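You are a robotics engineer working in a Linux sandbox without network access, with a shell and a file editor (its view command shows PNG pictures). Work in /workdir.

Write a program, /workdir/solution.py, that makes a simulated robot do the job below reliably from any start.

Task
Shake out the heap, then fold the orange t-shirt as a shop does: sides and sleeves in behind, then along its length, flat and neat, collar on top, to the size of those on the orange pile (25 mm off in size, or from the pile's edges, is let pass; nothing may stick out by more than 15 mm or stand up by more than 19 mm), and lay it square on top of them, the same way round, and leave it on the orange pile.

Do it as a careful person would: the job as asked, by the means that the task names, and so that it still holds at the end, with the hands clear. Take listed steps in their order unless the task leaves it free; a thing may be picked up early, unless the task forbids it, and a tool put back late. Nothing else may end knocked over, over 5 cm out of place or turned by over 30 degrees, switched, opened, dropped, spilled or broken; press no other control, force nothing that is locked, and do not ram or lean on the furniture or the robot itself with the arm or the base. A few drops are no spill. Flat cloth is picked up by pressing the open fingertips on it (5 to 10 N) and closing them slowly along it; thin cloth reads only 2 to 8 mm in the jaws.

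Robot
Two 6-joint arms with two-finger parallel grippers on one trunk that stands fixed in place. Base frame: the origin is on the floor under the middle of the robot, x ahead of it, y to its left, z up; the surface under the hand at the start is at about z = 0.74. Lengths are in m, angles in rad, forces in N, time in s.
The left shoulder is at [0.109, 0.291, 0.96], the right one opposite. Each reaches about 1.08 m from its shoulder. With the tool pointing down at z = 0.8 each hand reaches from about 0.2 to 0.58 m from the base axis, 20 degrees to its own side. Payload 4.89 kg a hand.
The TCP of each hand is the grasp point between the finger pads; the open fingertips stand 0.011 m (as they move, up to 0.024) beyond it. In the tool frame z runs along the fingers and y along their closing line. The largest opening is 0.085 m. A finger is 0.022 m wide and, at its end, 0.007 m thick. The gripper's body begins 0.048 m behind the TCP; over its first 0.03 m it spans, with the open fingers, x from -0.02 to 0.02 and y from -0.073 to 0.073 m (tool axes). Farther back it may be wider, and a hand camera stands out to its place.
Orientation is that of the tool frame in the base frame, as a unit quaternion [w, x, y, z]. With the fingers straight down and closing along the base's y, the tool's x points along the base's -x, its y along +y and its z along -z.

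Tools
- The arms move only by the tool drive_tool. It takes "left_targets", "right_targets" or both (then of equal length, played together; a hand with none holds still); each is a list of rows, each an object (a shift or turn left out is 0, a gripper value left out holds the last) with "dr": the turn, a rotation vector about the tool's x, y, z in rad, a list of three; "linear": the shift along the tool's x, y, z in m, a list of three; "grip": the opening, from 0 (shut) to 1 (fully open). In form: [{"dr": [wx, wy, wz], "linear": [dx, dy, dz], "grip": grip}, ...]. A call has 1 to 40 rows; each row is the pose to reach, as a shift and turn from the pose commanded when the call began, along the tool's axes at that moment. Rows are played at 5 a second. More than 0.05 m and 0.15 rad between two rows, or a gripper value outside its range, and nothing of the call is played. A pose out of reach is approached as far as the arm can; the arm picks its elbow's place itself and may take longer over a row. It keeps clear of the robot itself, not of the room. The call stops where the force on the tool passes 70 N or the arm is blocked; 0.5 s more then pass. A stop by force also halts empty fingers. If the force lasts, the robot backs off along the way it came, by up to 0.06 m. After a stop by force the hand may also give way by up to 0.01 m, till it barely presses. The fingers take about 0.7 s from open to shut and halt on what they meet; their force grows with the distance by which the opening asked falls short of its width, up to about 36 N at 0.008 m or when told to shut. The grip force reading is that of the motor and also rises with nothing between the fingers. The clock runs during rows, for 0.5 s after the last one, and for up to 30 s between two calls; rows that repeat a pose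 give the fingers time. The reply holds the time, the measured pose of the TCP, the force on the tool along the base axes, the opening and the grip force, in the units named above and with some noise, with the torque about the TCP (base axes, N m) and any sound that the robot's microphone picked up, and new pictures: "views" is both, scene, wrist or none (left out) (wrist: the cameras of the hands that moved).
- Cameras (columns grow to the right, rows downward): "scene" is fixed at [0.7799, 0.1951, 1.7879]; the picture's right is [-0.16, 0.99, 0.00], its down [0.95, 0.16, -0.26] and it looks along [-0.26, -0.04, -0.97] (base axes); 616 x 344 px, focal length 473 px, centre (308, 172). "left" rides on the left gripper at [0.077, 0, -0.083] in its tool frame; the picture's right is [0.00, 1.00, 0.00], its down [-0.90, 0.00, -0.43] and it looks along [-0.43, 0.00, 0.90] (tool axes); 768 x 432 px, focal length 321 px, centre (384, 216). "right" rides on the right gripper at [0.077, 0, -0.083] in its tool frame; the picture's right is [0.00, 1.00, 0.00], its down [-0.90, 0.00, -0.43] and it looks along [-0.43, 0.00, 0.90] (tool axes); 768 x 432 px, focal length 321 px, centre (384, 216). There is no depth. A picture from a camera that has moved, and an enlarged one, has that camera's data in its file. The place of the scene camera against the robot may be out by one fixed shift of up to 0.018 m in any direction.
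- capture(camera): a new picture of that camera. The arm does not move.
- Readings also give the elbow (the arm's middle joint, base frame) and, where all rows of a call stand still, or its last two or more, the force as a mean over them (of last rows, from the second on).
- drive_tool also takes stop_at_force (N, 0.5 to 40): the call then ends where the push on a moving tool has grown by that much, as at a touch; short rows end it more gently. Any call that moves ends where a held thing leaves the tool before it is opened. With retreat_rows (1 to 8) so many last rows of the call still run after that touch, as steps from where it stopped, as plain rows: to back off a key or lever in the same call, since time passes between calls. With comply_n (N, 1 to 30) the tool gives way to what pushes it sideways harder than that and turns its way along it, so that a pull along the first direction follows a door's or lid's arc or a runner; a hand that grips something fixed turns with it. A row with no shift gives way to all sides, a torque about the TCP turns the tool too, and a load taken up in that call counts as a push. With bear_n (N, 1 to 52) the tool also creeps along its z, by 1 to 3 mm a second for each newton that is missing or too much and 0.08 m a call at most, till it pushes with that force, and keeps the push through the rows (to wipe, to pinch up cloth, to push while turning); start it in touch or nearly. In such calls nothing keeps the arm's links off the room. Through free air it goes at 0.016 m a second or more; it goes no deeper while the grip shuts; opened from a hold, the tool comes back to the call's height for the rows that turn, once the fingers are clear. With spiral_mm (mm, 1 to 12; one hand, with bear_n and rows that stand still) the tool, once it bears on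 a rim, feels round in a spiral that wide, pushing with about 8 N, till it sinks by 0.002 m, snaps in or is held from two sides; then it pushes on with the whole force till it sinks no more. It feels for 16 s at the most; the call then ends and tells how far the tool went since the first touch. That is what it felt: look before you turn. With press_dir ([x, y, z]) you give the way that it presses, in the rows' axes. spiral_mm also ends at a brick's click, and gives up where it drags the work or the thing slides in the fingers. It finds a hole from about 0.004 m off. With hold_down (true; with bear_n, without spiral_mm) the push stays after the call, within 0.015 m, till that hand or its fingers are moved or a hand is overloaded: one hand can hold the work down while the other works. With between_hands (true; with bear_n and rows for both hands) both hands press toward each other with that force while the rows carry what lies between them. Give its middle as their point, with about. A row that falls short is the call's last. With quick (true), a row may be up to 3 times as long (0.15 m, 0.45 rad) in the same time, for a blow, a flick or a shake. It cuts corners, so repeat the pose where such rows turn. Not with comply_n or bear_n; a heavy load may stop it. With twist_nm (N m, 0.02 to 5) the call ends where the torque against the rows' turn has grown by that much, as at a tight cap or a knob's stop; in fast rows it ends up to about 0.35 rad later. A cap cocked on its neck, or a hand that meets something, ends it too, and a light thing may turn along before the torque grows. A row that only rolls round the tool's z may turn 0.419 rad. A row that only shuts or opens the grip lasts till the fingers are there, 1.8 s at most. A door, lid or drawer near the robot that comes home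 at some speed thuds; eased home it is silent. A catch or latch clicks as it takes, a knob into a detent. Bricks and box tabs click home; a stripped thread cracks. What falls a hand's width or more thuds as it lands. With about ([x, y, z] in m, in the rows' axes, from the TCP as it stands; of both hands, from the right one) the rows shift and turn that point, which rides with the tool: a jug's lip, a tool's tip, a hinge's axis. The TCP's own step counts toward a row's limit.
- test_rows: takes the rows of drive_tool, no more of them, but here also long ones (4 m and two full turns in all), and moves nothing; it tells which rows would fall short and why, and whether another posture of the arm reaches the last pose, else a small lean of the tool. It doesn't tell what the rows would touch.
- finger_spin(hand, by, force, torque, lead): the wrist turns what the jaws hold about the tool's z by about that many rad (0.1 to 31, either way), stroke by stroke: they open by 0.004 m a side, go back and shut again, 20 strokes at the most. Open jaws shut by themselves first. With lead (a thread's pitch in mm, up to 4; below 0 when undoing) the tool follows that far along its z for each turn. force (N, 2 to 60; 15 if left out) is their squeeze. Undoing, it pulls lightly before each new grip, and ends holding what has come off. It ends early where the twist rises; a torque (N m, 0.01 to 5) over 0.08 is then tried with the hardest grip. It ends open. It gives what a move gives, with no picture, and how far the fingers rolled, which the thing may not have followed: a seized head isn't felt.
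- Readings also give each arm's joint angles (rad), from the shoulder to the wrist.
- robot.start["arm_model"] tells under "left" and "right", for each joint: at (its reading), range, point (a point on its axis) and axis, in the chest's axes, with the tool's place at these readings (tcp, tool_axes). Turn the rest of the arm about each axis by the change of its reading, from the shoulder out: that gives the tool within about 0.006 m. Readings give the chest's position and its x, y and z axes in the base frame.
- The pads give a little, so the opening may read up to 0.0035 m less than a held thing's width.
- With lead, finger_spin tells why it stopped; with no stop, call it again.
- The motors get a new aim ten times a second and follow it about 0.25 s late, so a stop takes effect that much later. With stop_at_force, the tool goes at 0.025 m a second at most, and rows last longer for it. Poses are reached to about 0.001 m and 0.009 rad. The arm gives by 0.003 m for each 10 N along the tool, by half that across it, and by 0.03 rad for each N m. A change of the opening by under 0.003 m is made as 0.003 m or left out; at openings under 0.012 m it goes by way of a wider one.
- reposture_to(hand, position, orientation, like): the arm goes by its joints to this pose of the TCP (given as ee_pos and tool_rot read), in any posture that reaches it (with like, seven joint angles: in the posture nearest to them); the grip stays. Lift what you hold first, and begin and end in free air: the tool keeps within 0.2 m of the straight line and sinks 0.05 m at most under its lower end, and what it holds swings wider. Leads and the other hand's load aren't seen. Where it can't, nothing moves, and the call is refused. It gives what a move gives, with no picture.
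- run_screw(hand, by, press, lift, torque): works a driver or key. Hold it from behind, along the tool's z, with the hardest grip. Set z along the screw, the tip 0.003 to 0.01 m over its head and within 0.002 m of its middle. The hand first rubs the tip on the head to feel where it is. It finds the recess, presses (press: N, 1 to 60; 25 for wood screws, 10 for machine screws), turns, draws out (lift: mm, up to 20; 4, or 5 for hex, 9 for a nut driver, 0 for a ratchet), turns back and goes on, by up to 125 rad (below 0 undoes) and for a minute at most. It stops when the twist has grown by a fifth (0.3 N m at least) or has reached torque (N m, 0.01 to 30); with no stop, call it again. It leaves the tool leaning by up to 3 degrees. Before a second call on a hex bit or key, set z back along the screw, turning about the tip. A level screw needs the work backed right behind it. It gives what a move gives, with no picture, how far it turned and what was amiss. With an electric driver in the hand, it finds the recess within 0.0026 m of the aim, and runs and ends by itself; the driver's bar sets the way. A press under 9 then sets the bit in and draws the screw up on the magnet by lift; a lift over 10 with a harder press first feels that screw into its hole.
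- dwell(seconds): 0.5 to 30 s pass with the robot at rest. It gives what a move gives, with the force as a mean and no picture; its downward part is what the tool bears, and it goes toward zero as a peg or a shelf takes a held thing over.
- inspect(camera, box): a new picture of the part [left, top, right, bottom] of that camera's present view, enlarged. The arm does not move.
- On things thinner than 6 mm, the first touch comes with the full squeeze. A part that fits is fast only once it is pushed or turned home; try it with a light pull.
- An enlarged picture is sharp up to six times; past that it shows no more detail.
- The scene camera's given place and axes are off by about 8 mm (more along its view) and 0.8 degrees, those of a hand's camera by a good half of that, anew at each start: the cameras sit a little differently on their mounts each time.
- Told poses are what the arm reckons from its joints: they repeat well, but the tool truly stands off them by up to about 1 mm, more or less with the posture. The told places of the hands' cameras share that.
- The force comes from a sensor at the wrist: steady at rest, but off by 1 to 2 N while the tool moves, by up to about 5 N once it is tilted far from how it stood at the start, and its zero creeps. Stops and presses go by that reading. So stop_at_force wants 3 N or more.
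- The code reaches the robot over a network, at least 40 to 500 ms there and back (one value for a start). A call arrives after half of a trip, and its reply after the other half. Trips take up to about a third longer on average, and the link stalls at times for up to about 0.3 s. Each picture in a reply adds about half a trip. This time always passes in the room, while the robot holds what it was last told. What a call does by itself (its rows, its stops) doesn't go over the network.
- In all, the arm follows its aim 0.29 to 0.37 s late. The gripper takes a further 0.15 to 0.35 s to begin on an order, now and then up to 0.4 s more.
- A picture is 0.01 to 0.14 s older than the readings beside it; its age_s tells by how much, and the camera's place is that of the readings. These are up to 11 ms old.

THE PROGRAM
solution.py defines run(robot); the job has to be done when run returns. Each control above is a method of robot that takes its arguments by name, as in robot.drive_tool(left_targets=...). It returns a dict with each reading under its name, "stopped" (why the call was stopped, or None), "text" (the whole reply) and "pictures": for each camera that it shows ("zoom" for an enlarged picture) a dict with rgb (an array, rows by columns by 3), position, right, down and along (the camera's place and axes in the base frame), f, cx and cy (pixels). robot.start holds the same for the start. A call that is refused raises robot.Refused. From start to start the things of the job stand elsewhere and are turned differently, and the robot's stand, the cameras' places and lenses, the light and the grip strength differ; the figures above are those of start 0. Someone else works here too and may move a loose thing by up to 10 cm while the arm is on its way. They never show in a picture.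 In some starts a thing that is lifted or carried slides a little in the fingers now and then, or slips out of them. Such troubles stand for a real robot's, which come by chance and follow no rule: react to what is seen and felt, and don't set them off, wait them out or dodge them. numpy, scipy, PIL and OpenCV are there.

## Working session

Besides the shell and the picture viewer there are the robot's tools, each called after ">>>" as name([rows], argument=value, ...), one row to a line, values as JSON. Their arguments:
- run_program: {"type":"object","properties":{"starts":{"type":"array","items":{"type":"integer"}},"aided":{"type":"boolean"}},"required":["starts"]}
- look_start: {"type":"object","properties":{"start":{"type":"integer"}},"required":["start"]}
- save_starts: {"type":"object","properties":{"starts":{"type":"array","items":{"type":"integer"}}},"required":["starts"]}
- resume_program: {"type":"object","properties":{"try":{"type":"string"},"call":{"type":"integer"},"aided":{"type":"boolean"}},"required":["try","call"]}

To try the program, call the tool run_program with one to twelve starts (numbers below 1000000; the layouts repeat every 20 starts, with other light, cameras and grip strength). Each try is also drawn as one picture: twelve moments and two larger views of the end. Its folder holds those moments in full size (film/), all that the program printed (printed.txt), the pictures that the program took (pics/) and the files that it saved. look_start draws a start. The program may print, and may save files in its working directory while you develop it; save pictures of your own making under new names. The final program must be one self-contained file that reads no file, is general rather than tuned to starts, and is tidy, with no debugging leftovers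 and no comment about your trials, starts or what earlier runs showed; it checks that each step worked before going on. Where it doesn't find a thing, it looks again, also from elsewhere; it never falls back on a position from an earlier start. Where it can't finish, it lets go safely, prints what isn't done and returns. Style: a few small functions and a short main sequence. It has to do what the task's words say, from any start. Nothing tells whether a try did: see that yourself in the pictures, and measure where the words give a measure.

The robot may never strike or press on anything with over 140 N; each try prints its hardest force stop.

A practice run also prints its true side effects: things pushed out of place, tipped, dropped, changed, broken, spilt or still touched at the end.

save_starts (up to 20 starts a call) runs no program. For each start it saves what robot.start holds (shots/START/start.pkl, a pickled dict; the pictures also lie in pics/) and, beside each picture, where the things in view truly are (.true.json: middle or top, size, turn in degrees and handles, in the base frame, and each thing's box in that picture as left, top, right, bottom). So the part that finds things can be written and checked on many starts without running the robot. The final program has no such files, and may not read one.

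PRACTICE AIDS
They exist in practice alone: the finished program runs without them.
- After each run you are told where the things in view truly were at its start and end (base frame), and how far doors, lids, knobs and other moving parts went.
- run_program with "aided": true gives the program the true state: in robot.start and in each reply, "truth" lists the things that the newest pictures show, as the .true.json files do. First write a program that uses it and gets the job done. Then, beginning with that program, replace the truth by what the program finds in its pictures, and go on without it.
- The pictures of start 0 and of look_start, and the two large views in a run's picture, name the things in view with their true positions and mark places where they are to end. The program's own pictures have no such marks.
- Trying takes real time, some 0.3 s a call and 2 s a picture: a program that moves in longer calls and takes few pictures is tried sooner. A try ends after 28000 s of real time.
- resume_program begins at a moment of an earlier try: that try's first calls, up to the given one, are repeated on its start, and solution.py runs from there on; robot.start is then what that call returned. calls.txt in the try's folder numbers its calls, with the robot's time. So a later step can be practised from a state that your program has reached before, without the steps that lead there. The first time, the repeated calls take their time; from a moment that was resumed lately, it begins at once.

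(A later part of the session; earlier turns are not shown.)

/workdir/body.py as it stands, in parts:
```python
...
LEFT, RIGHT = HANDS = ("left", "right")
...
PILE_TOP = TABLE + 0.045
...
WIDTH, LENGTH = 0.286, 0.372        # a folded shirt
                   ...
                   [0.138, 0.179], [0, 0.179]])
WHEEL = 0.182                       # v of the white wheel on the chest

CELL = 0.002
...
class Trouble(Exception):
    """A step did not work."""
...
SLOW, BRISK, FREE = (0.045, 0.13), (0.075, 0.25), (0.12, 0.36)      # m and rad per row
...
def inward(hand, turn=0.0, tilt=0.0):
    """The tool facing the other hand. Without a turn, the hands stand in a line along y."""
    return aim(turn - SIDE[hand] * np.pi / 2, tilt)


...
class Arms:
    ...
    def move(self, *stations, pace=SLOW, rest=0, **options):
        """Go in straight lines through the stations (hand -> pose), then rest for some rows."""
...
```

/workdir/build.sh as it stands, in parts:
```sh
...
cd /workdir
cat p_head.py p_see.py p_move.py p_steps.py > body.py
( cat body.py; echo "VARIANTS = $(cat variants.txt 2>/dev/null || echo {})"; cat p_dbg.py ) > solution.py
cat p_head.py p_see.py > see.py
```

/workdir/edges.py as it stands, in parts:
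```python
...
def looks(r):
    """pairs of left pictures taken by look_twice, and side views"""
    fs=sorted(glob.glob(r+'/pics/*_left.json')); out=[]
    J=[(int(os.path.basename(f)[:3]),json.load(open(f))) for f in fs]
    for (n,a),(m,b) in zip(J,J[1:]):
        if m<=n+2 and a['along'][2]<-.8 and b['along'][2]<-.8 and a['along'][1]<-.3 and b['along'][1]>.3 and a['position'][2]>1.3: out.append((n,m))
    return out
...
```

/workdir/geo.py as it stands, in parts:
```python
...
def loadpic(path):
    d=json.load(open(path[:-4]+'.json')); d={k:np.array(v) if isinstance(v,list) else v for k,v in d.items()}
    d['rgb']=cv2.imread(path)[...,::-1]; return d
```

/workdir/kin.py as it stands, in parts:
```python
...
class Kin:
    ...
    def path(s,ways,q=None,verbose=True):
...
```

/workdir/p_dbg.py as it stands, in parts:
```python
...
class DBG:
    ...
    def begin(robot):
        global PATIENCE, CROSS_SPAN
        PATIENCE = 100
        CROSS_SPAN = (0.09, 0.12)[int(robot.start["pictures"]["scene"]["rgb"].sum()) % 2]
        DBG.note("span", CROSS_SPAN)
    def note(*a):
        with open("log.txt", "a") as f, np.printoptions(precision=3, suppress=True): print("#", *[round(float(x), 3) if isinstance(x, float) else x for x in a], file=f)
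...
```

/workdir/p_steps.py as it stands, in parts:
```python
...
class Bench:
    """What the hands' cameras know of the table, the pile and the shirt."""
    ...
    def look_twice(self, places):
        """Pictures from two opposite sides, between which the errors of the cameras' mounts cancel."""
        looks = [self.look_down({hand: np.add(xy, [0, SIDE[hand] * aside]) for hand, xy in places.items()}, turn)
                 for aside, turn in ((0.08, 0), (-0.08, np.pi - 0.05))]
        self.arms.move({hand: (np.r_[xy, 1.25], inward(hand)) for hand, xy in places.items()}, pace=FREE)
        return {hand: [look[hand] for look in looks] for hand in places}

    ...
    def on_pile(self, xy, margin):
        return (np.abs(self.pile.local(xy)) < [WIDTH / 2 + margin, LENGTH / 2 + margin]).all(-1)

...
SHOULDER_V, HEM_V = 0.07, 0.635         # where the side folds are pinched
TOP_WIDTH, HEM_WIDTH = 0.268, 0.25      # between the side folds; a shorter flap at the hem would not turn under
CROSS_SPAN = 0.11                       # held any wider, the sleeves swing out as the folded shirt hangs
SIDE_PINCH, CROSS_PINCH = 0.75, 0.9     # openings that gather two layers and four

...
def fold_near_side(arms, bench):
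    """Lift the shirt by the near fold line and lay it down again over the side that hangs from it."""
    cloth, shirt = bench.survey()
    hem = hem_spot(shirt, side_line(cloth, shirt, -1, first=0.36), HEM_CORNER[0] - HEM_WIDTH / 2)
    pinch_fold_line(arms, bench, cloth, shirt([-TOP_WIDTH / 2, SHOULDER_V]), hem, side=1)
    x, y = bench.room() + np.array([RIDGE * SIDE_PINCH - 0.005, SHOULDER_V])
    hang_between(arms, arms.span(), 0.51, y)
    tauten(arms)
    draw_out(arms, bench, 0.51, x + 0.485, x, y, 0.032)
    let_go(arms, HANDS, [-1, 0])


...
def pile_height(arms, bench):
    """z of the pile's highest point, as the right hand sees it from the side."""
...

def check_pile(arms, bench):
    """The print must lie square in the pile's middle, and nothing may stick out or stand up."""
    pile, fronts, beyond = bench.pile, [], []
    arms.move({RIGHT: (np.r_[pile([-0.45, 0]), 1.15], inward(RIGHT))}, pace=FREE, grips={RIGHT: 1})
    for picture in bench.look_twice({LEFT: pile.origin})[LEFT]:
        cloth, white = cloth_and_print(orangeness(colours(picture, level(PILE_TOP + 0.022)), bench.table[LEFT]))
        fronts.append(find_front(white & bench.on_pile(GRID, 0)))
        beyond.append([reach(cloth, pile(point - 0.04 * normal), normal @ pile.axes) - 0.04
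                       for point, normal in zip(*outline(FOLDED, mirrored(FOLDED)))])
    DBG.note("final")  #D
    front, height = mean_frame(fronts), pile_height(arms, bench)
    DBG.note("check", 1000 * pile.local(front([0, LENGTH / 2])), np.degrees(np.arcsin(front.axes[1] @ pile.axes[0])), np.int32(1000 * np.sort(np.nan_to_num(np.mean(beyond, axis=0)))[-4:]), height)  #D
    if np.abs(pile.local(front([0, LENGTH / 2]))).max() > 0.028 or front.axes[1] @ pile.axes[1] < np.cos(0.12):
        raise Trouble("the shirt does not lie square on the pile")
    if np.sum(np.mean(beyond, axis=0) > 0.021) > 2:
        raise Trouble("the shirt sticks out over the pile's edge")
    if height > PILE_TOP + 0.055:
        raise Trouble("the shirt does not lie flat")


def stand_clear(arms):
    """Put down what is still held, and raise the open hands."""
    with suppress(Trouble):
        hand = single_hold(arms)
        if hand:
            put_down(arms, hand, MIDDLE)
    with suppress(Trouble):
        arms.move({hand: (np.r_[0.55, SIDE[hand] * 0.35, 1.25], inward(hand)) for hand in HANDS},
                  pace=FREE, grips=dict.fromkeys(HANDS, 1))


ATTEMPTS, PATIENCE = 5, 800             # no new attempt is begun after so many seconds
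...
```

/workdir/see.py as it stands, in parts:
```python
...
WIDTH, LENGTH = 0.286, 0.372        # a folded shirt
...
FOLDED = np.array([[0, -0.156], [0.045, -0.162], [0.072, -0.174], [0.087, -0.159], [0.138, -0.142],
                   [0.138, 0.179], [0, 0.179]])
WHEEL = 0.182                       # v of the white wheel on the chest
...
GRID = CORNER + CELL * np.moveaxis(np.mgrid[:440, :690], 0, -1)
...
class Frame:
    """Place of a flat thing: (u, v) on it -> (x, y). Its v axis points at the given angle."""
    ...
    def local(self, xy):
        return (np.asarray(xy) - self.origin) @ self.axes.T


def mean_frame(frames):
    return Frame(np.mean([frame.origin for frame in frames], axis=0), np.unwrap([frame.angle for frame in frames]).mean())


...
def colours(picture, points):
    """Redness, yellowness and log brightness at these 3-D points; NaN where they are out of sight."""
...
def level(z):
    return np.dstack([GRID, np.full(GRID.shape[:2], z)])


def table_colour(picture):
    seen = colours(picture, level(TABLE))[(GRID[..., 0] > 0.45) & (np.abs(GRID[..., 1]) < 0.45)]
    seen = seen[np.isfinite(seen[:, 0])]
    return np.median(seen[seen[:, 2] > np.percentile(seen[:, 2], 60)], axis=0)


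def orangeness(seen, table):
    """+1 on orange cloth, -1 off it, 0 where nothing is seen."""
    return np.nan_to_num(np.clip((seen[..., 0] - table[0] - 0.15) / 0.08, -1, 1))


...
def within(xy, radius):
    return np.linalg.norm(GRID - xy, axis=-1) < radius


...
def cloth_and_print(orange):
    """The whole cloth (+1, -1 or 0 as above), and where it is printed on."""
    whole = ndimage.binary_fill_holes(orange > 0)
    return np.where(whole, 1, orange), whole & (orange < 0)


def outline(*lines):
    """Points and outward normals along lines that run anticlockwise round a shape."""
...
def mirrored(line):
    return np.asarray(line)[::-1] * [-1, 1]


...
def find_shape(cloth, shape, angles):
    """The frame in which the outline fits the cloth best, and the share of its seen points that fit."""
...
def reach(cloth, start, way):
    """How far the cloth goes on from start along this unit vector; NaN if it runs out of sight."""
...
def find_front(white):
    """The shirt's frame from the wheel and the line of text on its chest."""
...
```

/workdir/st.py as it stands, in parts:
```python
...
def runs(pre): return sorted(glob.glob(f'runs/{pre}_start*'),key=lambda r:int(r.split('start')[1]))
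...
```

View /workdir/v/a.png

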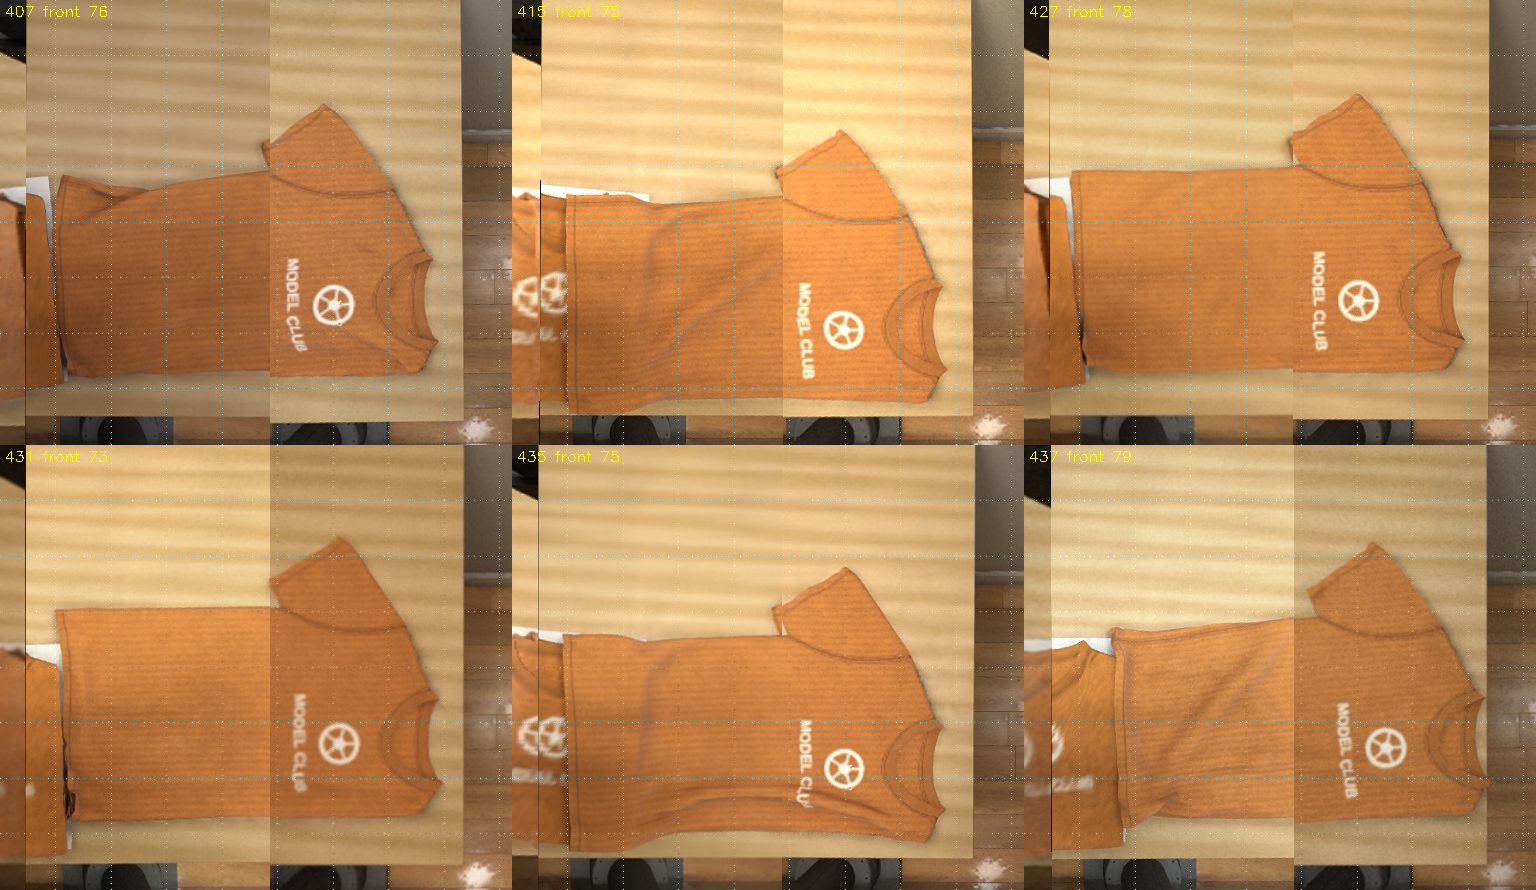

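```bash
cd /workdir; cat > chk.py <<'EOF'
import sys
from edges import *
def side_pic(r,after):
    for f in sorted(glob.glob(r+'/pics/*_right.json')):
        n=int(os.path.basename(f)[:3]); j=json.load(open(f))
        if n>after and j['position'][2]<1.0: return loadpic(f[:-5]+'.png')
for pre in sys.argv[1:]:
  for r in runs(pre):
    s=r.split('start')[1]
    L=lambda n,h='left':loadpic(f'{r}/pics/{n:03d}_{h}.png')
    tb=table_colour(L(1)); LK=looks(r)
    th=json.load(open(f'shots/{int(s)%20}/pics/000_scene.true.json'))['things']
    B=Frame(th[0]['top'][:2],np.radians(th[0]['yaw']+270))
    def cl(n,z): return cloth_and_print(orangeness(colours(L(n),level(z)),tb))
    pile=mean_frame([find_shape(cl(n,.78)[0]*within(B.origin,.31),outline(FOLDED,mirrored(FOLDED)),B.angle+np.radians(np.arange(-6,7,2)))[0] for n in LK[0]])
    for pair in LK[1:]:
        if os.path.exists(f'{r}/pics/{pair[0]:03d}_right.png'): continue
        be=[];ws=[];tl=[];fr=[]
        for n in pair:
            c,w=cl(n,.807); w=w&(np.abs(pile.local(GRID))<[.143,.186]).all(-1)
            try: f=find_front(w)
            except Trouble as t: print(s,t); continue
            fr.append(f); uv=f.local(GRID[w])
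            wh=uv[np.linalg.norm(uv-[0,WHEEL],axis=1)<.052]; tx=uv[(uv[:,1]>WHEEL+.05)]
            ws.append(wh.std(0)); tl.append(np.ptp(np.percentile(tx[:,0],[1,99])))
            be.append([reach(c,pile(p-.04*nn),nn@pile.axes)-.04 for p,nn in zip(*outline(FOLDED[:-1],mirrored(FOLDED[:-1])))])
        if len(fr)<2: continue
        b=np.int32(1000*np.nan_to_num(np.mean(be,0))); h=len(b)//2; f=mean_frame(fr); ws=np.mean(ws,0)
        print(pre,s,'wheel %.2f text %d'%(ws[0]/ws[1],1000*np.mean(tl)),'pos',np.int32(1000*pile.local(f([0,LENGTH/2]))),'ang %.1f'%np.degrees(np.arcsin(f.axes[1]@pile.axes[0])),'collar',b[:7].max(),b[-7:].max(),'far',np.sort(b[7:h])[-3:],'near',np.sort(b[h:-7])[-3:])
EOF
python chk.py 015 016 018
```

```text
015 201 wheel 0.96 text 163 pos [-2 -3] ang -0.5 collar 0 5 far [1 1 1] near [6 6 6]
015 203 wheel 0.95 text 161 pos [ 5 -9] ang 4.6 collar 17 14 far [16 16 16] near [17 17 17]
015 204 wheel 1.00 text 168 pos [ 5 -8] ang 6.0 collar 12 9 far [19 19 19] near [23 26 30]
015 206 wheel 0.99 text 164 pos [ 1 -8] ang 3.2 collar 7 6 far [4 5 7] near [6 8 8]
015 208 wheel 0.92 text 160 pos [  9 -13] ang -1.1 collar 18 14 far [ 9 11 12] near [0 9 9]
015 209 wheel 0.97 text 162 pos [ -2 -13] ang -0.9 collar 6 13 far [6 7 7] near [10 12 12]
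015 210 wheel 0.99 text 162 pos [ 9 -4] ang -3.0 collar 2 7 far [5 5 5] near [7 8 8]
015 213 wheel 0.97 text 168 pos [-14  -3] ang -5.8 collar 16 22 far [14 14 15] near [17 20 22]
015 218 wheel 0.96 text 162 pos [-18  -3] ang 4.9 collar 19 7 far [10 11 12] near [25 26 26]
015 219 wheel 0.99 text 164 pos [-1 -1] ang 1.8 collar 0 4 far [15 15 15] near [21 23 25]
016 307 wheel 0.98 text 167 pos [ 18 -12] ang -3.9 collar 14 21 far [19 19 20] near [ 0  7 13]
016 311 wheel 0.99 text 167 pos [-14  -3] ang 4.6 collar 16 12 far [6 6 6] near [11 11 11]
016 315 wheel 0.96 text 161 pos [ 0 -2] ang 5.6 collar 5 1 far [7 9 9] near [18 19 21]
016 316 wheel 0.94 text 163 pos [ 0 -7] ang -3.2 collar 5 12 far [20 20 23] near [13 15 17]
016 317 wheel 0.97 text 165 pos [  7 -16] ang -1.2 collar 22 21 far [28 29 30] near [12 16 16]
016 327 wheel 0.99 text 168 pos [-2 -6] ang 1.1 collar 12 14 far [13 15 15] near [ 9 11 12]
016 335 wheel 1.02 text 165 pos [1 2] ang 2.1 collar 5 5 far [20 21 21] near [5 6 6]
016 336 wheel 0.99 text 156 pos [-39   7] ang 8.7 collar 11 2 far [6 6 7] near [20 21 21]
016 337 wheel 0.98 text 163 pos [ 20 -16] ang -8.2 collar 17 33 far [23 25 25] near [ 0 14 15]
016 347 wheel 0.98 text 168 pos [-10  -7] ang -1.7 collar 7 15 far [21 22 22] near [ 0  0 12]
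016 355 wheel 0.97 text 166 pos [ -6 -11] ang 2.6 collar 11 15 far [11 11 13] near [10 10 12]
018 407 wheel 0.94 text 157 pos [  2 -10] ang 0.3 collar 14 19 far [ 5 10 13] near [ 0 13 15]
018 411 wheel 0.98 text 172 pos [ -1 -11] ang 3.9 collar 27 21 far [ 2 26 29] near [ 0 12 13]
018 415 wheel 0.97 text 164 pos [-4 -5] ang -0.4 collar 10 10 far [ 6  9 11] near [ 0  9 10]
018 416 wheel 0.92 text 158 pos [-6  0] ang -3.4 collar 14 17 far [4 4 4] near [ 0  0 17]
018 417 wheel 1.00 text 158 pos [  5 -17] ang -0.4 collar 9 15 far [11 11 12] near [0 0 4]
018 427 wheel 0.76 text 151 pos [ 4 -2] ang -2.6 collar 15 24 far [2 5 5] near [-6  0  0]
018 431 wheel 0.78 text 144 pos [-5 -7] ang 6.2 collar 20 13 far [-3  0  0] near [-4  0  0]
018 435 wheel 0.96 text 163 pos [ -6 -17] ang -3.7 collar 15 23 far [11 12 12] near [ 0  0 23]
018 436 wheel 0.92 text 151 pos [-9 -8] ang 4.8 collar 18 9 far [0 9 9] near [0 0 5]
018 437 wheel 0.95 text 160 pos [-9 -9] ang -2.0 collar 10 11 far [ 5 11 12] near [8 8 9]
018 447 wheel 0.91 text 140 pos [-23 -10] ang 3.7 collar 17 11 far [-1  0  0] near [-6  0  0]
018 455 wheel 0.99 text 154 pos [ -1 -13] ang 1.2 collar 16 16 far [4 6 7] near [-4  0  0]
```

```bash
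cd /workdir; cp body.py keep_018.py; python - <<'EOF'
s=open('p_steps.py').read()
a=s.index("TOP_WIDTH, HEM_WIDTH ="); b=s.index("SIDE_PINCH, CROSS_PINCH")
s=s[:a]+"""STRIP = 0.267                           # width between the side folds; the shoulders widen as the shirt is carried
NEAR_FLAP = 0.103                       # at the hem; the far flap has to be the longer one to turn under
CROSS_SPAN = 0.132                      # held wider, the hanging shirt's sleeves swing out; held closer, it pleats
"""+s[b:]
s=s.replace("HEM_CORNER[0] - HEM_WIDTH / 2)","NEAR_FLAP)").replace("TOP_WIDTH","STRIP").replace("HEM_WIDTH","STRIP")
a=s.index("def check_pile"); b=s.index("def stand_clear")
s=s[:a]+'''def check_pile(arms, bench):
    """The print must lie flat and square in the pile's middle, and nothing may stick out or stand up."""
    pile, fronts, texts, sides = bench.pile, [], [], []
    arms.move({RIGHT: (np.r_[pile([-0.45, 0]), 1.15], inward(RIGHT))}, pace=FREE, grips={RIGHT: 1})
    for picture in bench.look_twice({LEFT: pile.origin})[LEFT]:
        cloth, white = cloth_and_print(orangeness(colours(picture, level(PILE_TOP + 0.022)), bench.table[LEFT]))
        white &= bench.on_pile(GRID, 0)
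        fronts.append(find_front(white))
        u, v = fronts[-1].local(GRID[white]).T
        texts.append(np.ptp(np.percentile(u[v > WHEEL + 0.05], [1, 99])))
        sides.append([reach(cloth, pile([0, v]), side * pile.axes[0])
                      for side in (-1, 1) for v in np.arange(-0.14, 0.15, 0.015)])
    DBG.note("final")  #D
    front, height = mean_frame(fronts), pile_height(arms, bench)
    DBG.note("check", 1000 * pile.local(front([0, LENGTH / 2 + 0.007])), np.degrees(np.arcsin(front.axes[1] @ pile.axes[0])), np.int32(1000 * np.sort(np.nan_to_num(np.mean(sides, axis=0)))[-4:]), np.mean(texts), height)  #D
    if np.abs(pile.local(front([0, LENGTH / 2 + 0.007]))).max() > 0.022 or front.axes[1] @ pile.axes[1] < np.cos(0.12):
        raise Trouble("the shirt does not lie square on the pile")
    if np.sum(np.mean(sides, axis=0) > WIDTH / 2 + 0.013) > 1:
        raise Trouble("the shirt sticks out over the pile's edge")
    if np.mean(texts) < 0.94 * TEXT or height > PILE_TOP + 0.055:
        raise Trouble("the shirt does not lie flat")


'''+s[b:]
open('p_steps.py','w').write(s)
s=open('p_head.py').read()
s=s.replace("WHEEL = 0.182                       # v of the white wheel on the chest\n","WHEEL, TEXT = 0.182, 0.165          # v of the white wheel on the chest, and the length of the text under it\n")
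open('p_head.py','w').write(s)
s=open('p_dbg.py').read()
a=s.index("        global PATIENCE, CROSS"); b=s.index("    def note")
s=s[:a]+"        global PATIENCE\n        PATIENCE = 100\n"+s[b:]
open('p_dbg.py','w').write(s)
EOF
./build.sh; grep -n STRIP p_steps.py; timeout 500 python mock2.py 2>&1 | tail -5; rm -f chart*.png log.txt
cat > chk2.py <<'EOF'
# replay check_pile on saved pictures
import sys
from edges import *
def side_pic(r,after):
    for f in sorted(glob.glob(r+'/pics/*_right.json')):
        n=int(os.path.basename(f)[:3]); j=json.load(open(f))
        if n>after and j['position'][2]<1.0: return loadpic(f[:-5]+'.png')
out=[]
P.DBG.note=staticmethod(lambda *a: out.append(a) if a[0]=='check' else None)
for pre in sys.argv[1:]:
  for r in runs(pre):
    s=r.split('start')[1]
    L=lambda n,h='left':loadpic(f'{r}/pics/{n:03d}_{h}.png')
    tb=table_colour(L(1)); LK=looks(r)
    th=json.load(open(f'shots/{int(s)%20}/pics/000_scene.true.json'))['things']
    B=Frame(th[0]['top'][:2],np.radians(th[0]['yaw']+270))
    def cl(n,z): return cloth_and_print(orangeness(colours(L(n),level(z)),tb))
    pile=mean_frame([find_shape(cl(n,.78)[0]*within(B.origin,.31),outline(FOLDED,mirrored(FOLDED)),B.angle+np.radians(np.arange(-6,7,2)))[0] for n in LK[0]])
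    for pair in LK[1:]:
        if os.path.exists(f'{r}/pics/{pair[0]:03d}_right.png'): continue
        b=Bench.__new__(Bench); b.pile=pile; b.table={LEFT:tb,RIGHT:table_colour(L(1,'right'))}; b.look_twice=lambda p:{LEFT:[L(n) for n in pair]}
        a=type('A',(),{'move':lambda *a,**k:None,'reply':{'pictures':{RIGHT:side_pic(r,pair[1])}}})()
        out.clear()
        try: check_pile(a,b); res='ok'
        except Trouble as t: res=str(t)
        with np.printoptions(precision=0,suppress=True): print(pre,s,pair,*[round(float(x),3) if np.ndim(x)==0 else x for x in (out[0][1:] if out else [])],res)
EOF
python chk2.py 015 016 018; grep -l 'does not lie\|sticks out' runs/0*/log.txt | while read f; do awk '/TROUBLE.*(does not lie (square|flat)|sticks out)/{f=1;next} f&&/pinched/{print FILENAME, $0; exit}' $f; done
```

```text
264:STRIP = 0.267                           # width between the side folds; the shoulders widen as the shirt is carried
292:    pinch_fold_line(arms, bench, cloth, shirt([-STRIP / 2, SHOULDER_V]), hem, side=1)
304:    if abs(near(WHEEL) + STRIP / 2) > 0.035:
306:    top = shirt([near(SHOULDER_V) + STRIP, SHOULDER_V])
307:    pinch_fold_line(arms, bench, cloth, top, hem_spot(shirt, near, STRIP), side=-1)
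309:    held, width = arms.shifted(HANDS, 0), STRIP - RIDGE * SIDE_PINCH
331:    if abs(top - STRIP) > 0.028 or abs(hem - STRIP) > 0.05 or abs((near + far)[1] / 2) > 0.14:
# pile [0.594 0.276] -100.905
# pile [0.594 0.278] -100.905
# pile [0.594 0.279] -101.051
# check [ 3.182 -6.109] -0.05 [136 136 137 137] 0.173 0.798

015 201 (125, 126) [-3.  3.] -0.462 [144 145 145 145] 0.163 0.824 ok
015 203 (150, 151) [ 6. -2.] 4.614 [155 155 155 155] 0.161 0.828 ok
015 204 (128, 129) [ 6. -1.] 6.035 [160 163 166 168] 0.168 0.829 the shirt sticks out over the pile's edge
015 206 (121, 122) [ 2. -1.] 3.182 [145 145 145 146] 0.165 0.825 ok
015 208 (128, 129) [10. -6.] -1.12 [146 146 148 148] 0.16 0.829 ok
015 209 (125, 126) [-3. -7.] -0.851 [145 145 145 146] 0.162 0.83 ok
015 210 (140, 141) [10.  3.] -2.979 [145 145 145 146] 0.162 0.821 ok
015 213 (126, 127) [-15.   3.] -5.848 [155 156 159 159] 0.168 0.823 the shirt sticks out over the pile's edge
015 218 (161, 162) [-18.   3.] 4.877 [162 164 164 164] 0.163 0.825 the shirt sticks out over the pile's edge
015 219 (121, 122) [-1.  6.] 1.831 [158 160 163 163] 0.164 0.829 the shirt sticks out over the pile's edge
016 307 (104, 105) [19. -5.] -3.893 [157 157 158 158] 0.167 0.825 the shirt sticks out over the pile's edge
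016 311 (104, 105) [-14.   4.] 4.627 [149 149 149 149] 0.167 0.821 ok
016 315 (107, 108) [1. 4.] 5.552 [150 155 158 159] 0.162 0.835 the shirt sticks out over the pile's edge
016 316 (103, 104) [ 1. -1.] -3.207 [156 158 160 160] 0.164 0.83 the shirt sticks out over the pile's edge
016 317 (107, 108) [ 7. -9.] -1.199 [166 166 167 167] 0.166 0.827 the shirt sticks out over the pile's edge
016 327 (105, 106) [-2.  1.] 1.058 [151 151 152 153] 0.169 0.823 ok
016 335 (105, 106) [1. 9.] 2.1 [157 158 159 159] 0.166 0.827 the shirt sticks out over the pile's edge
016 336 (110, 111) [-38.  15.] 8.705 [157 158 158 159] 0.157 0.833 the shirt does not lie square on the pile
016 337 (104, 105) [ 20. -10.] -8.182 [160 162 162 164] 0.164 0.824 the shirt does not lie square on the pile
016 347 (106, 107) [-11.  -0.] -1.719 [158 159 161 161] 0.169 0.825 the shirt sticks out over the pile's edge
016 355 (106, 107) [-6. -4.] 2.633 [149 150 151 152] 0.166 0.83 ok
018 407 (104, 105) [ 2. -3.] 0.26 [140 141 141 141] 0.158 0.825 ok
018 411 (105, 106) [-1. -5.] 3.947 [139 139 139 139] 0.172 0.82 ok
018 415 (103, 104) [-4.  1.] -0.364 [144 144 144 144] 0.164 0.826 ok
018 416 (104, 105) [-7.  8.] -3.352 [142 142 142 142] 0.158 0.83 ok
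018 417 (107, 108) [  6. -11.] -0.445 [149 149 149 149] 0.158 0.821 ok
018 427 (106, 107) [4. 4.] -2.62 [138 138 139 139] 0.152 0.829 the shirt does not lie flat
018 431 (101, 102) [-5. -1.] 6.183 [134 134 134 134] 0.144 0.834 the shirt does not lie flat
018 435 (103, 104) [ -7. -11.] -3.661 [149 150 150 150] 0.163 0.822 ok
018 436 (106, 107) [-9. -2.] 4.777 [132 133 134 134] 0.151 0.829 the shirt does not lie flat
018 437 (107, 108) [-10.  -2.] -2.033 [145 145 146 146] 0.16 0.828 ok
018 447 (105, 106) [-23.  -3.] 3.702 [135 135 135 136] 0.14 0.833 the shirt does not lie square on the pile
018 455 (107, 108) [-2. -7.] 1.184 [142 143 143 143] 0.154 0.831 the shirt does not lie flat
runs/015_start204/log.txt # pinched {'right': 3.9}
runs/015_start219/log.txt # pinched {'right': 5.6}
```

>>> run_program(starts=[507,511,515,516,517,527,531,535,536,537,547,556], aided=true)

```text
start 507: the program ran to its end; ended at 225 s after 90 calls; force stops 0; side effects: none; picture: runs/019_start507/film.png
truly, at the start (base frame, m): orange pile top [0.583, 0.347, 0.79], turned -84.0 degrees; orange t-shirt middle [0.616, -0.132, 0.784], its own corners (two of the hem, then the upper outer ends) [[0.71, -0.124, 0.743], [0.606, -0.151, 0.742], [0.697, -0.007, 0.752], [0.685, -0.192, 0.741]], the middle of its top edge [0.507, -0.101, 0.744], 12% lying open; folded orange t-shirt middle [0.577, 0.342, 0.775], turned -83.0 degrees; folded orange t-shirt middle [0.592, 0.355, 0.755], turned -85.0 degrees; shirt board middle [0.583, 0.347, 0.743], turned -84.0 degrees; polishing cloth middle [0.715, 0.607, 0.759], its own corners [[0.86, 0.567, 0.741], [0.738, 0.556, 0.741], [0.621, 0.708, 0.758], [0.713, 0.57, 0.782]], 23% lying open
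truly, at the end (base frame, m): orange pile top [0.583, 0.347, 0.79], turned -84.0 degrees; orange t-shirt middle [0.565, 0.345, 0.799], its own corners (two of the hem, then the upper outer ends) [[0.675, 0.386, 0.794], [0.683, 0.323, 0.804], [0.65, 0.358, 0.794], [0.677, 0.358, 0.806]], the middle of its top edge [0.746, 0.348, 0.787], 29% lying open
The shirt lies folded on the orange pile.

start 511: the program ran to its end; ended at 223 s after 89 calls; force stops 0; side effects: none; picture: runs/019_start511/film.png
truly, at the start (base frame, m): orange pile top [0.558, 0.331, 0.79], turned -89.0 degrees; orange t-shirt middle [0.616, -0.133, 0.784], its own corners (two of the hem, then the upper outer ends) [[0.71, -0.125, 0.743], [0.606, -0.151, 0.742], [0.697, -0.007, 0.752], [0.685, -0.192, 0.741]], the middle of its top edge [0.507, -0.101, 0.744], 12% lying open; folded orange t-shirt middle [0.551, 0.327, 0.775], turned -87.0 degrees; folded orange t-shirt middle [0.567, 0.334, 0.755], turned -90.0 degrees; shirt board middle [0.558, 0.331, 0.743], turned -89.0 degrees; polishing cloth middle [0.715, 0.607, 0.759], its own corners [[0.86, 0.567, 0.741], [0.738, 0.556, 0.741], [0.621, 0.708, 0.758], [0.714, 0.569, 0.782]], 23% lying open
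truly, at the end (base frame, m): orange pile top [0.558, 0.331, 0.79], turned -89.0 degrees; orange t-shirt middle [0.539, 0.322, 0.799], its own corners (two of the hem, then the upper outer ends) [[0.652, 0.37, 0.787], [0.623, 0.305, 0.799], [0.654, 0.325, 0.796], [0.649, 0.326, 0.812]], the middle of its top edge [0.734, 0.316, 0.787], 30% lying open
Trouble: the shirt sticks out over the pile's edge
Not done: the shirt does not lie neatly folded on the orange pile.

start 515: the program ran to its end; ended at 227 s after 89 calls; force stops 0; side effects: none; picture: runs/019_start515/film.png
truly, at the start (base frame, m): orange pile top [0.577, 0.22, 0.79], turned -95.0 degrees; orange t-shirt middle [0.616, -0.133, 0.784], its own corners (two of the hem, then the upper outer ends) [[0.71, -0.125, 0.743], [0.606, -0.151, 0.742], [0.697, -0.007, 0.752], [0.685, -0.192, 0.741]], the middle of its top edge [0.507, -0.101, 0.744], 12% lying open; folded orange t-shirt middle [0.57, 0.217, 0.775], turned -94.0 degrees; folded orange t-shirt middle [0.587, 0.215, 0.755], turned -96.0 degrees; shirt board middle [0.577, 0.22, 0.743], turned -95.0 degrees
truly, at the end (base frame, m): orange pile top [0.577, 0.22, 0.79], turned -95.0 degrees; orange t-shirt middle [0.556, 0.22, 0.799], its own corners (two of the hem, then the upper outer ends) [[0.658, 0.242, 0.79], [0.676, 0.136, 0.787], [0.635, 0.193, 0.799], [0.663, 0.178, 0.798]], the middle of its top edge [0.742, 0.205, 0.787], 29% lying open
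The shirt lies folded on the orange pile.

start 516: the program ran to its end; ended at 209 s after 88 calls; force stops 0; side effects: none; picture: runs/019_start516/film.png
truly, at the start (base frame, m): orange pile top [0.572, 0.356, 0.79], turned -94.0 degrees; orange t-shirt middle [0.616, -0.133, 0.784], its own corners (two of the hem, then the upper outer ends) [[0.71, -0.125, 0.743], [0.606, -0.151, 0.742], [0.697, -0.007, 0.752], [0.685, -0.192, 0.741]], the middle of its top edge [0.507, -0.101, 0.744], 12% lying open; folded orange t-shirt middle [0.565, 0.352, 0.775], turned -93.0 degrees; folded orange t-shirt middle [0.582, 0.351, 0.755], turned -96.0 degrees; shirt board middle [0.572, 0.356, 0.743], turned -94.0 degrees; polishing cloth middle [0.715, 0.607, 0.759], its own corners [[0.86, 0.567, 0.741], [0.738, 0.556, 0.741], [0.621, 0.708, 0.758], [0.714, 0.569, 0.782]], 23% lying open
truly, at the end (base frame, m): orange pile top [0.572, 0.356, 0.79], turned -94.0 degrees; orange t-shirt middle [0.552, 0.359, 0.8], its own corners (two of the hem, then the upper outer ends) [[0.697, 0.396, 0.792], [0.649, 0.313, 0.8], [0.651, 0.372, 0.807], [0.654, 0.363, 0.813]], the middle of its top edge [0.737, 0.334, 0.787], 29% lying open
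The shirt lies folded on the orange pile.

start 517: the program ran to its end; ended at 216 s after 88 calls; force stops 0; side effects: none; picture: runs/019_start517/film.png
truly, at the start (base frame, m): orange pile top [0.567, 0.266, 0.79], turned -90.0 degrees; orange t-shirt middle [0.616, -0.133, 0.784], its own corners (two of the hem, then the upper outer ends) [[0.71, -0.125, 0.743], [0.606, -0.151, 0.742], [0.697, -0.007, 0.752], [0.685, -0.192, 0.741]], the middle of its top edge [0.507, -0.101, 0.744], 12% lying open; folded orange t-shirt middle [0.561, 0.262, 0.775], turned -89.0 degrees; folded orange t-shirt middle [0.578, 0.267, 0.755], turned -92.0 degrees; shirt board middle [0.567, 0.266, 0.743], turned -90.0 degrees
truly, at the end (base frame, m): orange pile top [0.567, 0.266, 0.79], turned -90.0 degrees; orange t-shirt middle [0.544, 0.263, 0.799], its own corners (two of the hem, then the upper outer ends) [[0.676, 0.341, 0.794], [0.654, 0.228, 0.801], [0.637, 0.247, 0.799], [0.65, 0.232, 0.809]], the middle of its top edge [0.735, 0.273, 0.787], 28% lying open
The shirt lies folded on the orange pile.

start 527: the program ran to its end; ended at 222 s after 88 calls; force stops 0; side effects: none; picture: runs/019_start527/film.png
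truly, at the start (base frame, m): orange pile top [0.584, 0.347, 0.79], turned -84.0 degrees; orange t-shirt middle [0.616, -0.133, 0.784], its own corners (two of the hem, then the upper outer ends) [[0.71, -0.125, 0.743], [0.606, -0.151, 0.742], [0.697, -0.007, 0.752], [0.685, -0.192, 0.741]], the middle of its top edge [0.507, -0.101, 0.744], 12% lying open; folded orange t-shirt middle [0.578, 0.342, 0.775], turned -83.0 degrees; folded orange t-shirt middle [0.592, 0.355, 0.755], turned -85.0 degrees; shirt board middle [0.584, 0.347, 0.743], turned -84.0 degrees; polishing cloth middle [0.715, 0.607, 0.759], its own corners [[0.86, 0.567, 0.741], [0.738, 0.556, 0.741], [0.621, 0.708, 0.758], [0.714, 0.569, 0.782]], 23% lying open
truly, at the end (base frame, m): orange pile top [0.584, 0.347, 0.79], turned -84.0 degrees; orange t-shirt middle [0.56, 0.349, 0.802], its own corners (two of the hem, then the upper outer ends) [[0.663, 0.395, 0.795], [0.697, 0.317, 0.798], [0.631, 0.325, 0.81], [0.672, 0.365, 0.812]], the middle of its top edge [0.742, 0.347, 0.787], 27% lying open
The shirt lies folded on the orange pile.

start 531: the program ran to its end; ended at 216 s after 90 calls; force stops 0; side effects: none; picture: runs/019_start531/film.png
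truly, at the start (base frame, m): orange pile top [0.558, 0.331, 0.79], turned -89.0 degrees; orange t-shirt middle [0.616, -0.133, 0.784], its own corners (two of the hem, then the upper outer ends) [[0.71, -0.125, 0.743], [0.606, -0.151, 0.742], [0.697, -0.007, 0.752], [0.685, -0.192, 0.741]], the middle of its top edge [0.507, -0.101, 0.744], 12% lying open; folded orange t-shirt middle [0.551, 0.327, 0.775], turned -87.0 degrees; folded orange t-shirt middle [0.567, 0.334, 0.755], turned -90.0 degrees; shirt board middle [0.558, 0.331, 0.743], turned -89.0 degrees; polishing cloth middle [0.715, 0.607, 0.759], its own corners [[0.86, 0.567, 0.741], [0.738, 0.556, 0.741], [0.621, 0.708, 0.758], [0.714, 0.569, 0.782]], 23% lying open
truly, at the end (base frame, m): orange pile top [0.558, 0.331, 0.79], turned -89.0 degrees; orange t-shirt middle [0.538, 0.331, 0.8], its own corners (two of the hem, then the upper outer ends) [[0.664, 0.392, 0.792], [0.622, 0.299, 0.798], [0.641, 0.318, 0.802], [0.647, 0.343, 0.818]], the middle of its top edge [0.716, 0.322, 0.787], 28% lying open
Trouble: the shirt does not lie flat
Not done: the shirt does not lie neatly folded on the orange pile.

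start 535: the program ran to its end; ended at 231 s after 92 calls; force stops 0; side effects: none; picture: runs/019_start535/film.png
truly, at the start (base frame, m): orange pile top [0.577, 0.22, 0.79], turned -95.0 degrees; orange t-shirt middle [0.616, -0.133, 0.784], its own corners (two of the hem, then the upper outer ends) [[0.71, -0.125, 0.743], [0.606, -0.151, 0.742], [0.697, -0.007, 0.752], [0.685, -0.192, 0.741]], the middle of its top edge [0.507, -0.101, 0.744], 12% lying open; folded orange t-shirt middle [0.57, 0.217, 0.775], turned -94.0 degrees; folded orange t-shirt middle [0.587, 0.215, 0.755], turned -96.0 degrees; shirt board middle [0.577, 0.22, 0.743], turned -95.0 degrees
truly, at the end (base frame, m): orange pile top [0.577, 0.22, 0.79], turned -95.0 degrees; orange t-shirt middle [0.559, 0.223, 0.799], its own corners (two of the hem, then the upper outer ends) [[0.687, 0.276, 0.797], [0.682, 0.156, 0.79], [0.641, 0.199, 0.797], [0.664, 0.189, 0.8]], the middle of its top edge [0.742, 0.197, 0.787], 29% lying open
Trouble: the shirt does not lie flat
Not done: the shirt does not lie neatly folded on the orange pile.

start 536: the program ran to its end; ended at 183 s after 75 calls; force stops 0; side effects: ts shirt is still touched; picture: runs/019_start536/film.png
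truly, at the start (base frame, m): orange pile top [0.572, 0.356, 0.79], turned -94.0 degrees; orange t-shirt middle [0.616, -0.133, 0.784], its own corners (two of the hem, then the upper outer ends) [[0.71, -0.125, 0.743], [0.606, -0.151, 0.742], [0.697, -0.007, 0.752], [0.685, -0.192, 0.741]], the middle of its top edge [0.507, -0.101, 0.744], 12% lying open; folded orange t-shirt middle [0.565, 0.352, 0.775], turned -93.0 degrees; folded orange t-shirt middle [0.582, 0.351, 0.755], turned -96.0 degrees; shirt board middle [0.572, 0.356, 0.743], turned -94.0 degrees; polishing cloth middle [0.715, 0.607, 0.759], its own corners [[0.86, 0.567, 0.741], [0.738, 0.556, 0.741], [0.621, 0.708, 0.758], [0.714, 0.569, 0.782]], 23% lying open
truly, at the end (base frame, m): orange pile top [0.572, 0.356, 0.79], turned -94.0 degrees; orange t-shirt middle [0.495, -0.146, 0.751], its own corners (two of the hem, then the upper outer ends) [[0.592, -0.06, 0.742], [0.369, 0.231, 0.836], [0.795, -0.014, 0.757], [0.334, -0.51, 0.729]], the middle of its top edge [0.673, -0.347, 0.742], 65% lying open; folded orange t-shirt middle [0.565, 0.352, 0.775], turned -93.0 degrees; folded orange t-shirt middle [0.582, 0.351, 0.755], turned -96.0 degrees; shirt board middle [0.572, 0.356, 0.743], turned -94.0 degrees
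Trouble: stopped in row 4 (right hand): the held thing left the tool; the commanded pose is now the measured one

start 537: the program ran to its end; ended at 223 s after 89 calls; force stops 0; side effects: none; picture: runs/019_start537/film.png
truly, at the start (base frame, m): orange pile top [0.567, 0.266, 0.79], turned -90.0 degrees; orange t-shirt middle [0.616, -0.133, 0.784], its own corners (two of the hem, then the upper outer ends) [[0.71, -0.125, 0.743], [0.606, -0.151, 0.742], [0.697, -0.007, 0.752], [0.685, -0.192, 0.741]], the middle of its top edge [0.507, -0.101, 0.744], 12% lying open; folded orange t-shirt middle [0.561, 0.262, 0.775], turned -89.0 degrees; folded orange t-shirt middle [0.578, 0.267, 0.755], turned -92.0 degrees; shirt board middle [0.567, 0.266, 0.743], turned -90.0 degrees; polishing cloth middle [0.715, 0.607, 0.759], its own corners [[0.86, 0.567, 0.741], [0.738, 0.556, 0.741], [0.621, 0.708, 0.758], [0.714, 0.569, 0.782]], 23% lying open
truly, at the end (base frame, m): orange pile top [0.567, 0.266, 0.79], turned -90.0 degrees; orange t-shirt middle [0.548, 0.265, 0.798], its own corners (two of the hem, then the upper outer ends) [[0.662, 0.286, 0.794], [0.673, 0.222, 0.791], [0.642, 0.262, 0.805], [0.654, 0.232, 0.808]], the middle of its top edge [0.728, 0.259, 0.787], 29% lying open
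The shirt lies folded on the orange pile.

start 547: the program ran to its end; ended at 225 s after 89 calls; force stops 0; side effects: none; picture: runs/019_start547/film.png
truly, at the start (base frame, m): orange pile top [0.584, 0.347, 0.79], turned -84.0 degrees; orange t-shirt middle [0.616, -0.133, 0.784], its own corners (two of the hem, then the upper outer ends) [[0.71, -0.125, 0.743], [0.606, -0.151, 0.742], [0.697, -0.007, 0.752], [0.685, -0.192, 0.741]], the middle of its top edge [0.507, -0.101, 0.744], 12% lying open; folded orange t-shirt middle [0.578, 0.342, 0.775], turned -83.0 degrees; folded orange t-shirt middle [0.592, 0.355, 0.755], turned -85.0 degrees; shirt board middle [0.584, 0.347, 0.743], turned -84.0 degrees
truly, at the end (base frame, m): orange pile top [0.584, 0.347, 0.79], turned -84.0 degrees; orange t-shirt middle [0.566, 0.347, 0.8], its own corners (two of the hem, then the upper outer ends) [[0.678, 0.409, 0.791], [0.705, 0.308, 0.803], [0.654, 0.368, 0.799], [0.682, 0.369, 0.813]], the middle of its top edge [0.751, 0.363, 0.787], 30% lying open
The shirt lies folded on the orange pile.

start 556: the program ran to its end; ended at 221 s after 88 calls; force stops 0; side effects: none; picture: runs/019_start556/film.png
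truly, at the start (base frame, m): orange pile top [0.572, 0.356, 0.79], turned -94.0 degrees; orange t-shirt middle [0.616, -0.133, 0.784], its own corners (two of the hem, then the upper outer ends) [[0.71, -0.125, 0.743], [0.606, -0.151, 0.742], [0.697, -0.007, 0.752], [0.685, -0.192, 0.741]], the middle of its top edge [0.507, -0.101, 0.744], 12% lying open; folded orange t-shirt middle [0.565, 0.352, 0.775], turned -93.0 degrees; folded orange t-shirt middle [0.582, 0.351, 0.755], turned -96.0 degrees; shirt board middle [0.572, 0.356, 0.743], turned -94.0 degrees; polishing cloth middle [0.715, 0.607, 0.759], its own corners [[0.86, 0.567, 0.741], [0.738, 0.556, 0.741], [0.621, 0.708, 0.758], [0.714, 0.569, 0.782]], 23% lying open
truly, at the end (base frame, m): orange pile top [0.572, 0.356, 0.79], turned -94.0 degrees; orange t-shirt middle [0.55, 0.36, 0.8], its own corners (two of the hem, then the upper outer ends) [[0.657, 0.372, 0.796], [0.673, 0.305, 0.795], [0.625, 0.323, 0.812], [0.677, 0.35, 0.795]], the middle of its top edge [0.73, 0.338, 0.787], 28% lying open
The shirt lies folded on the orange pile.
```

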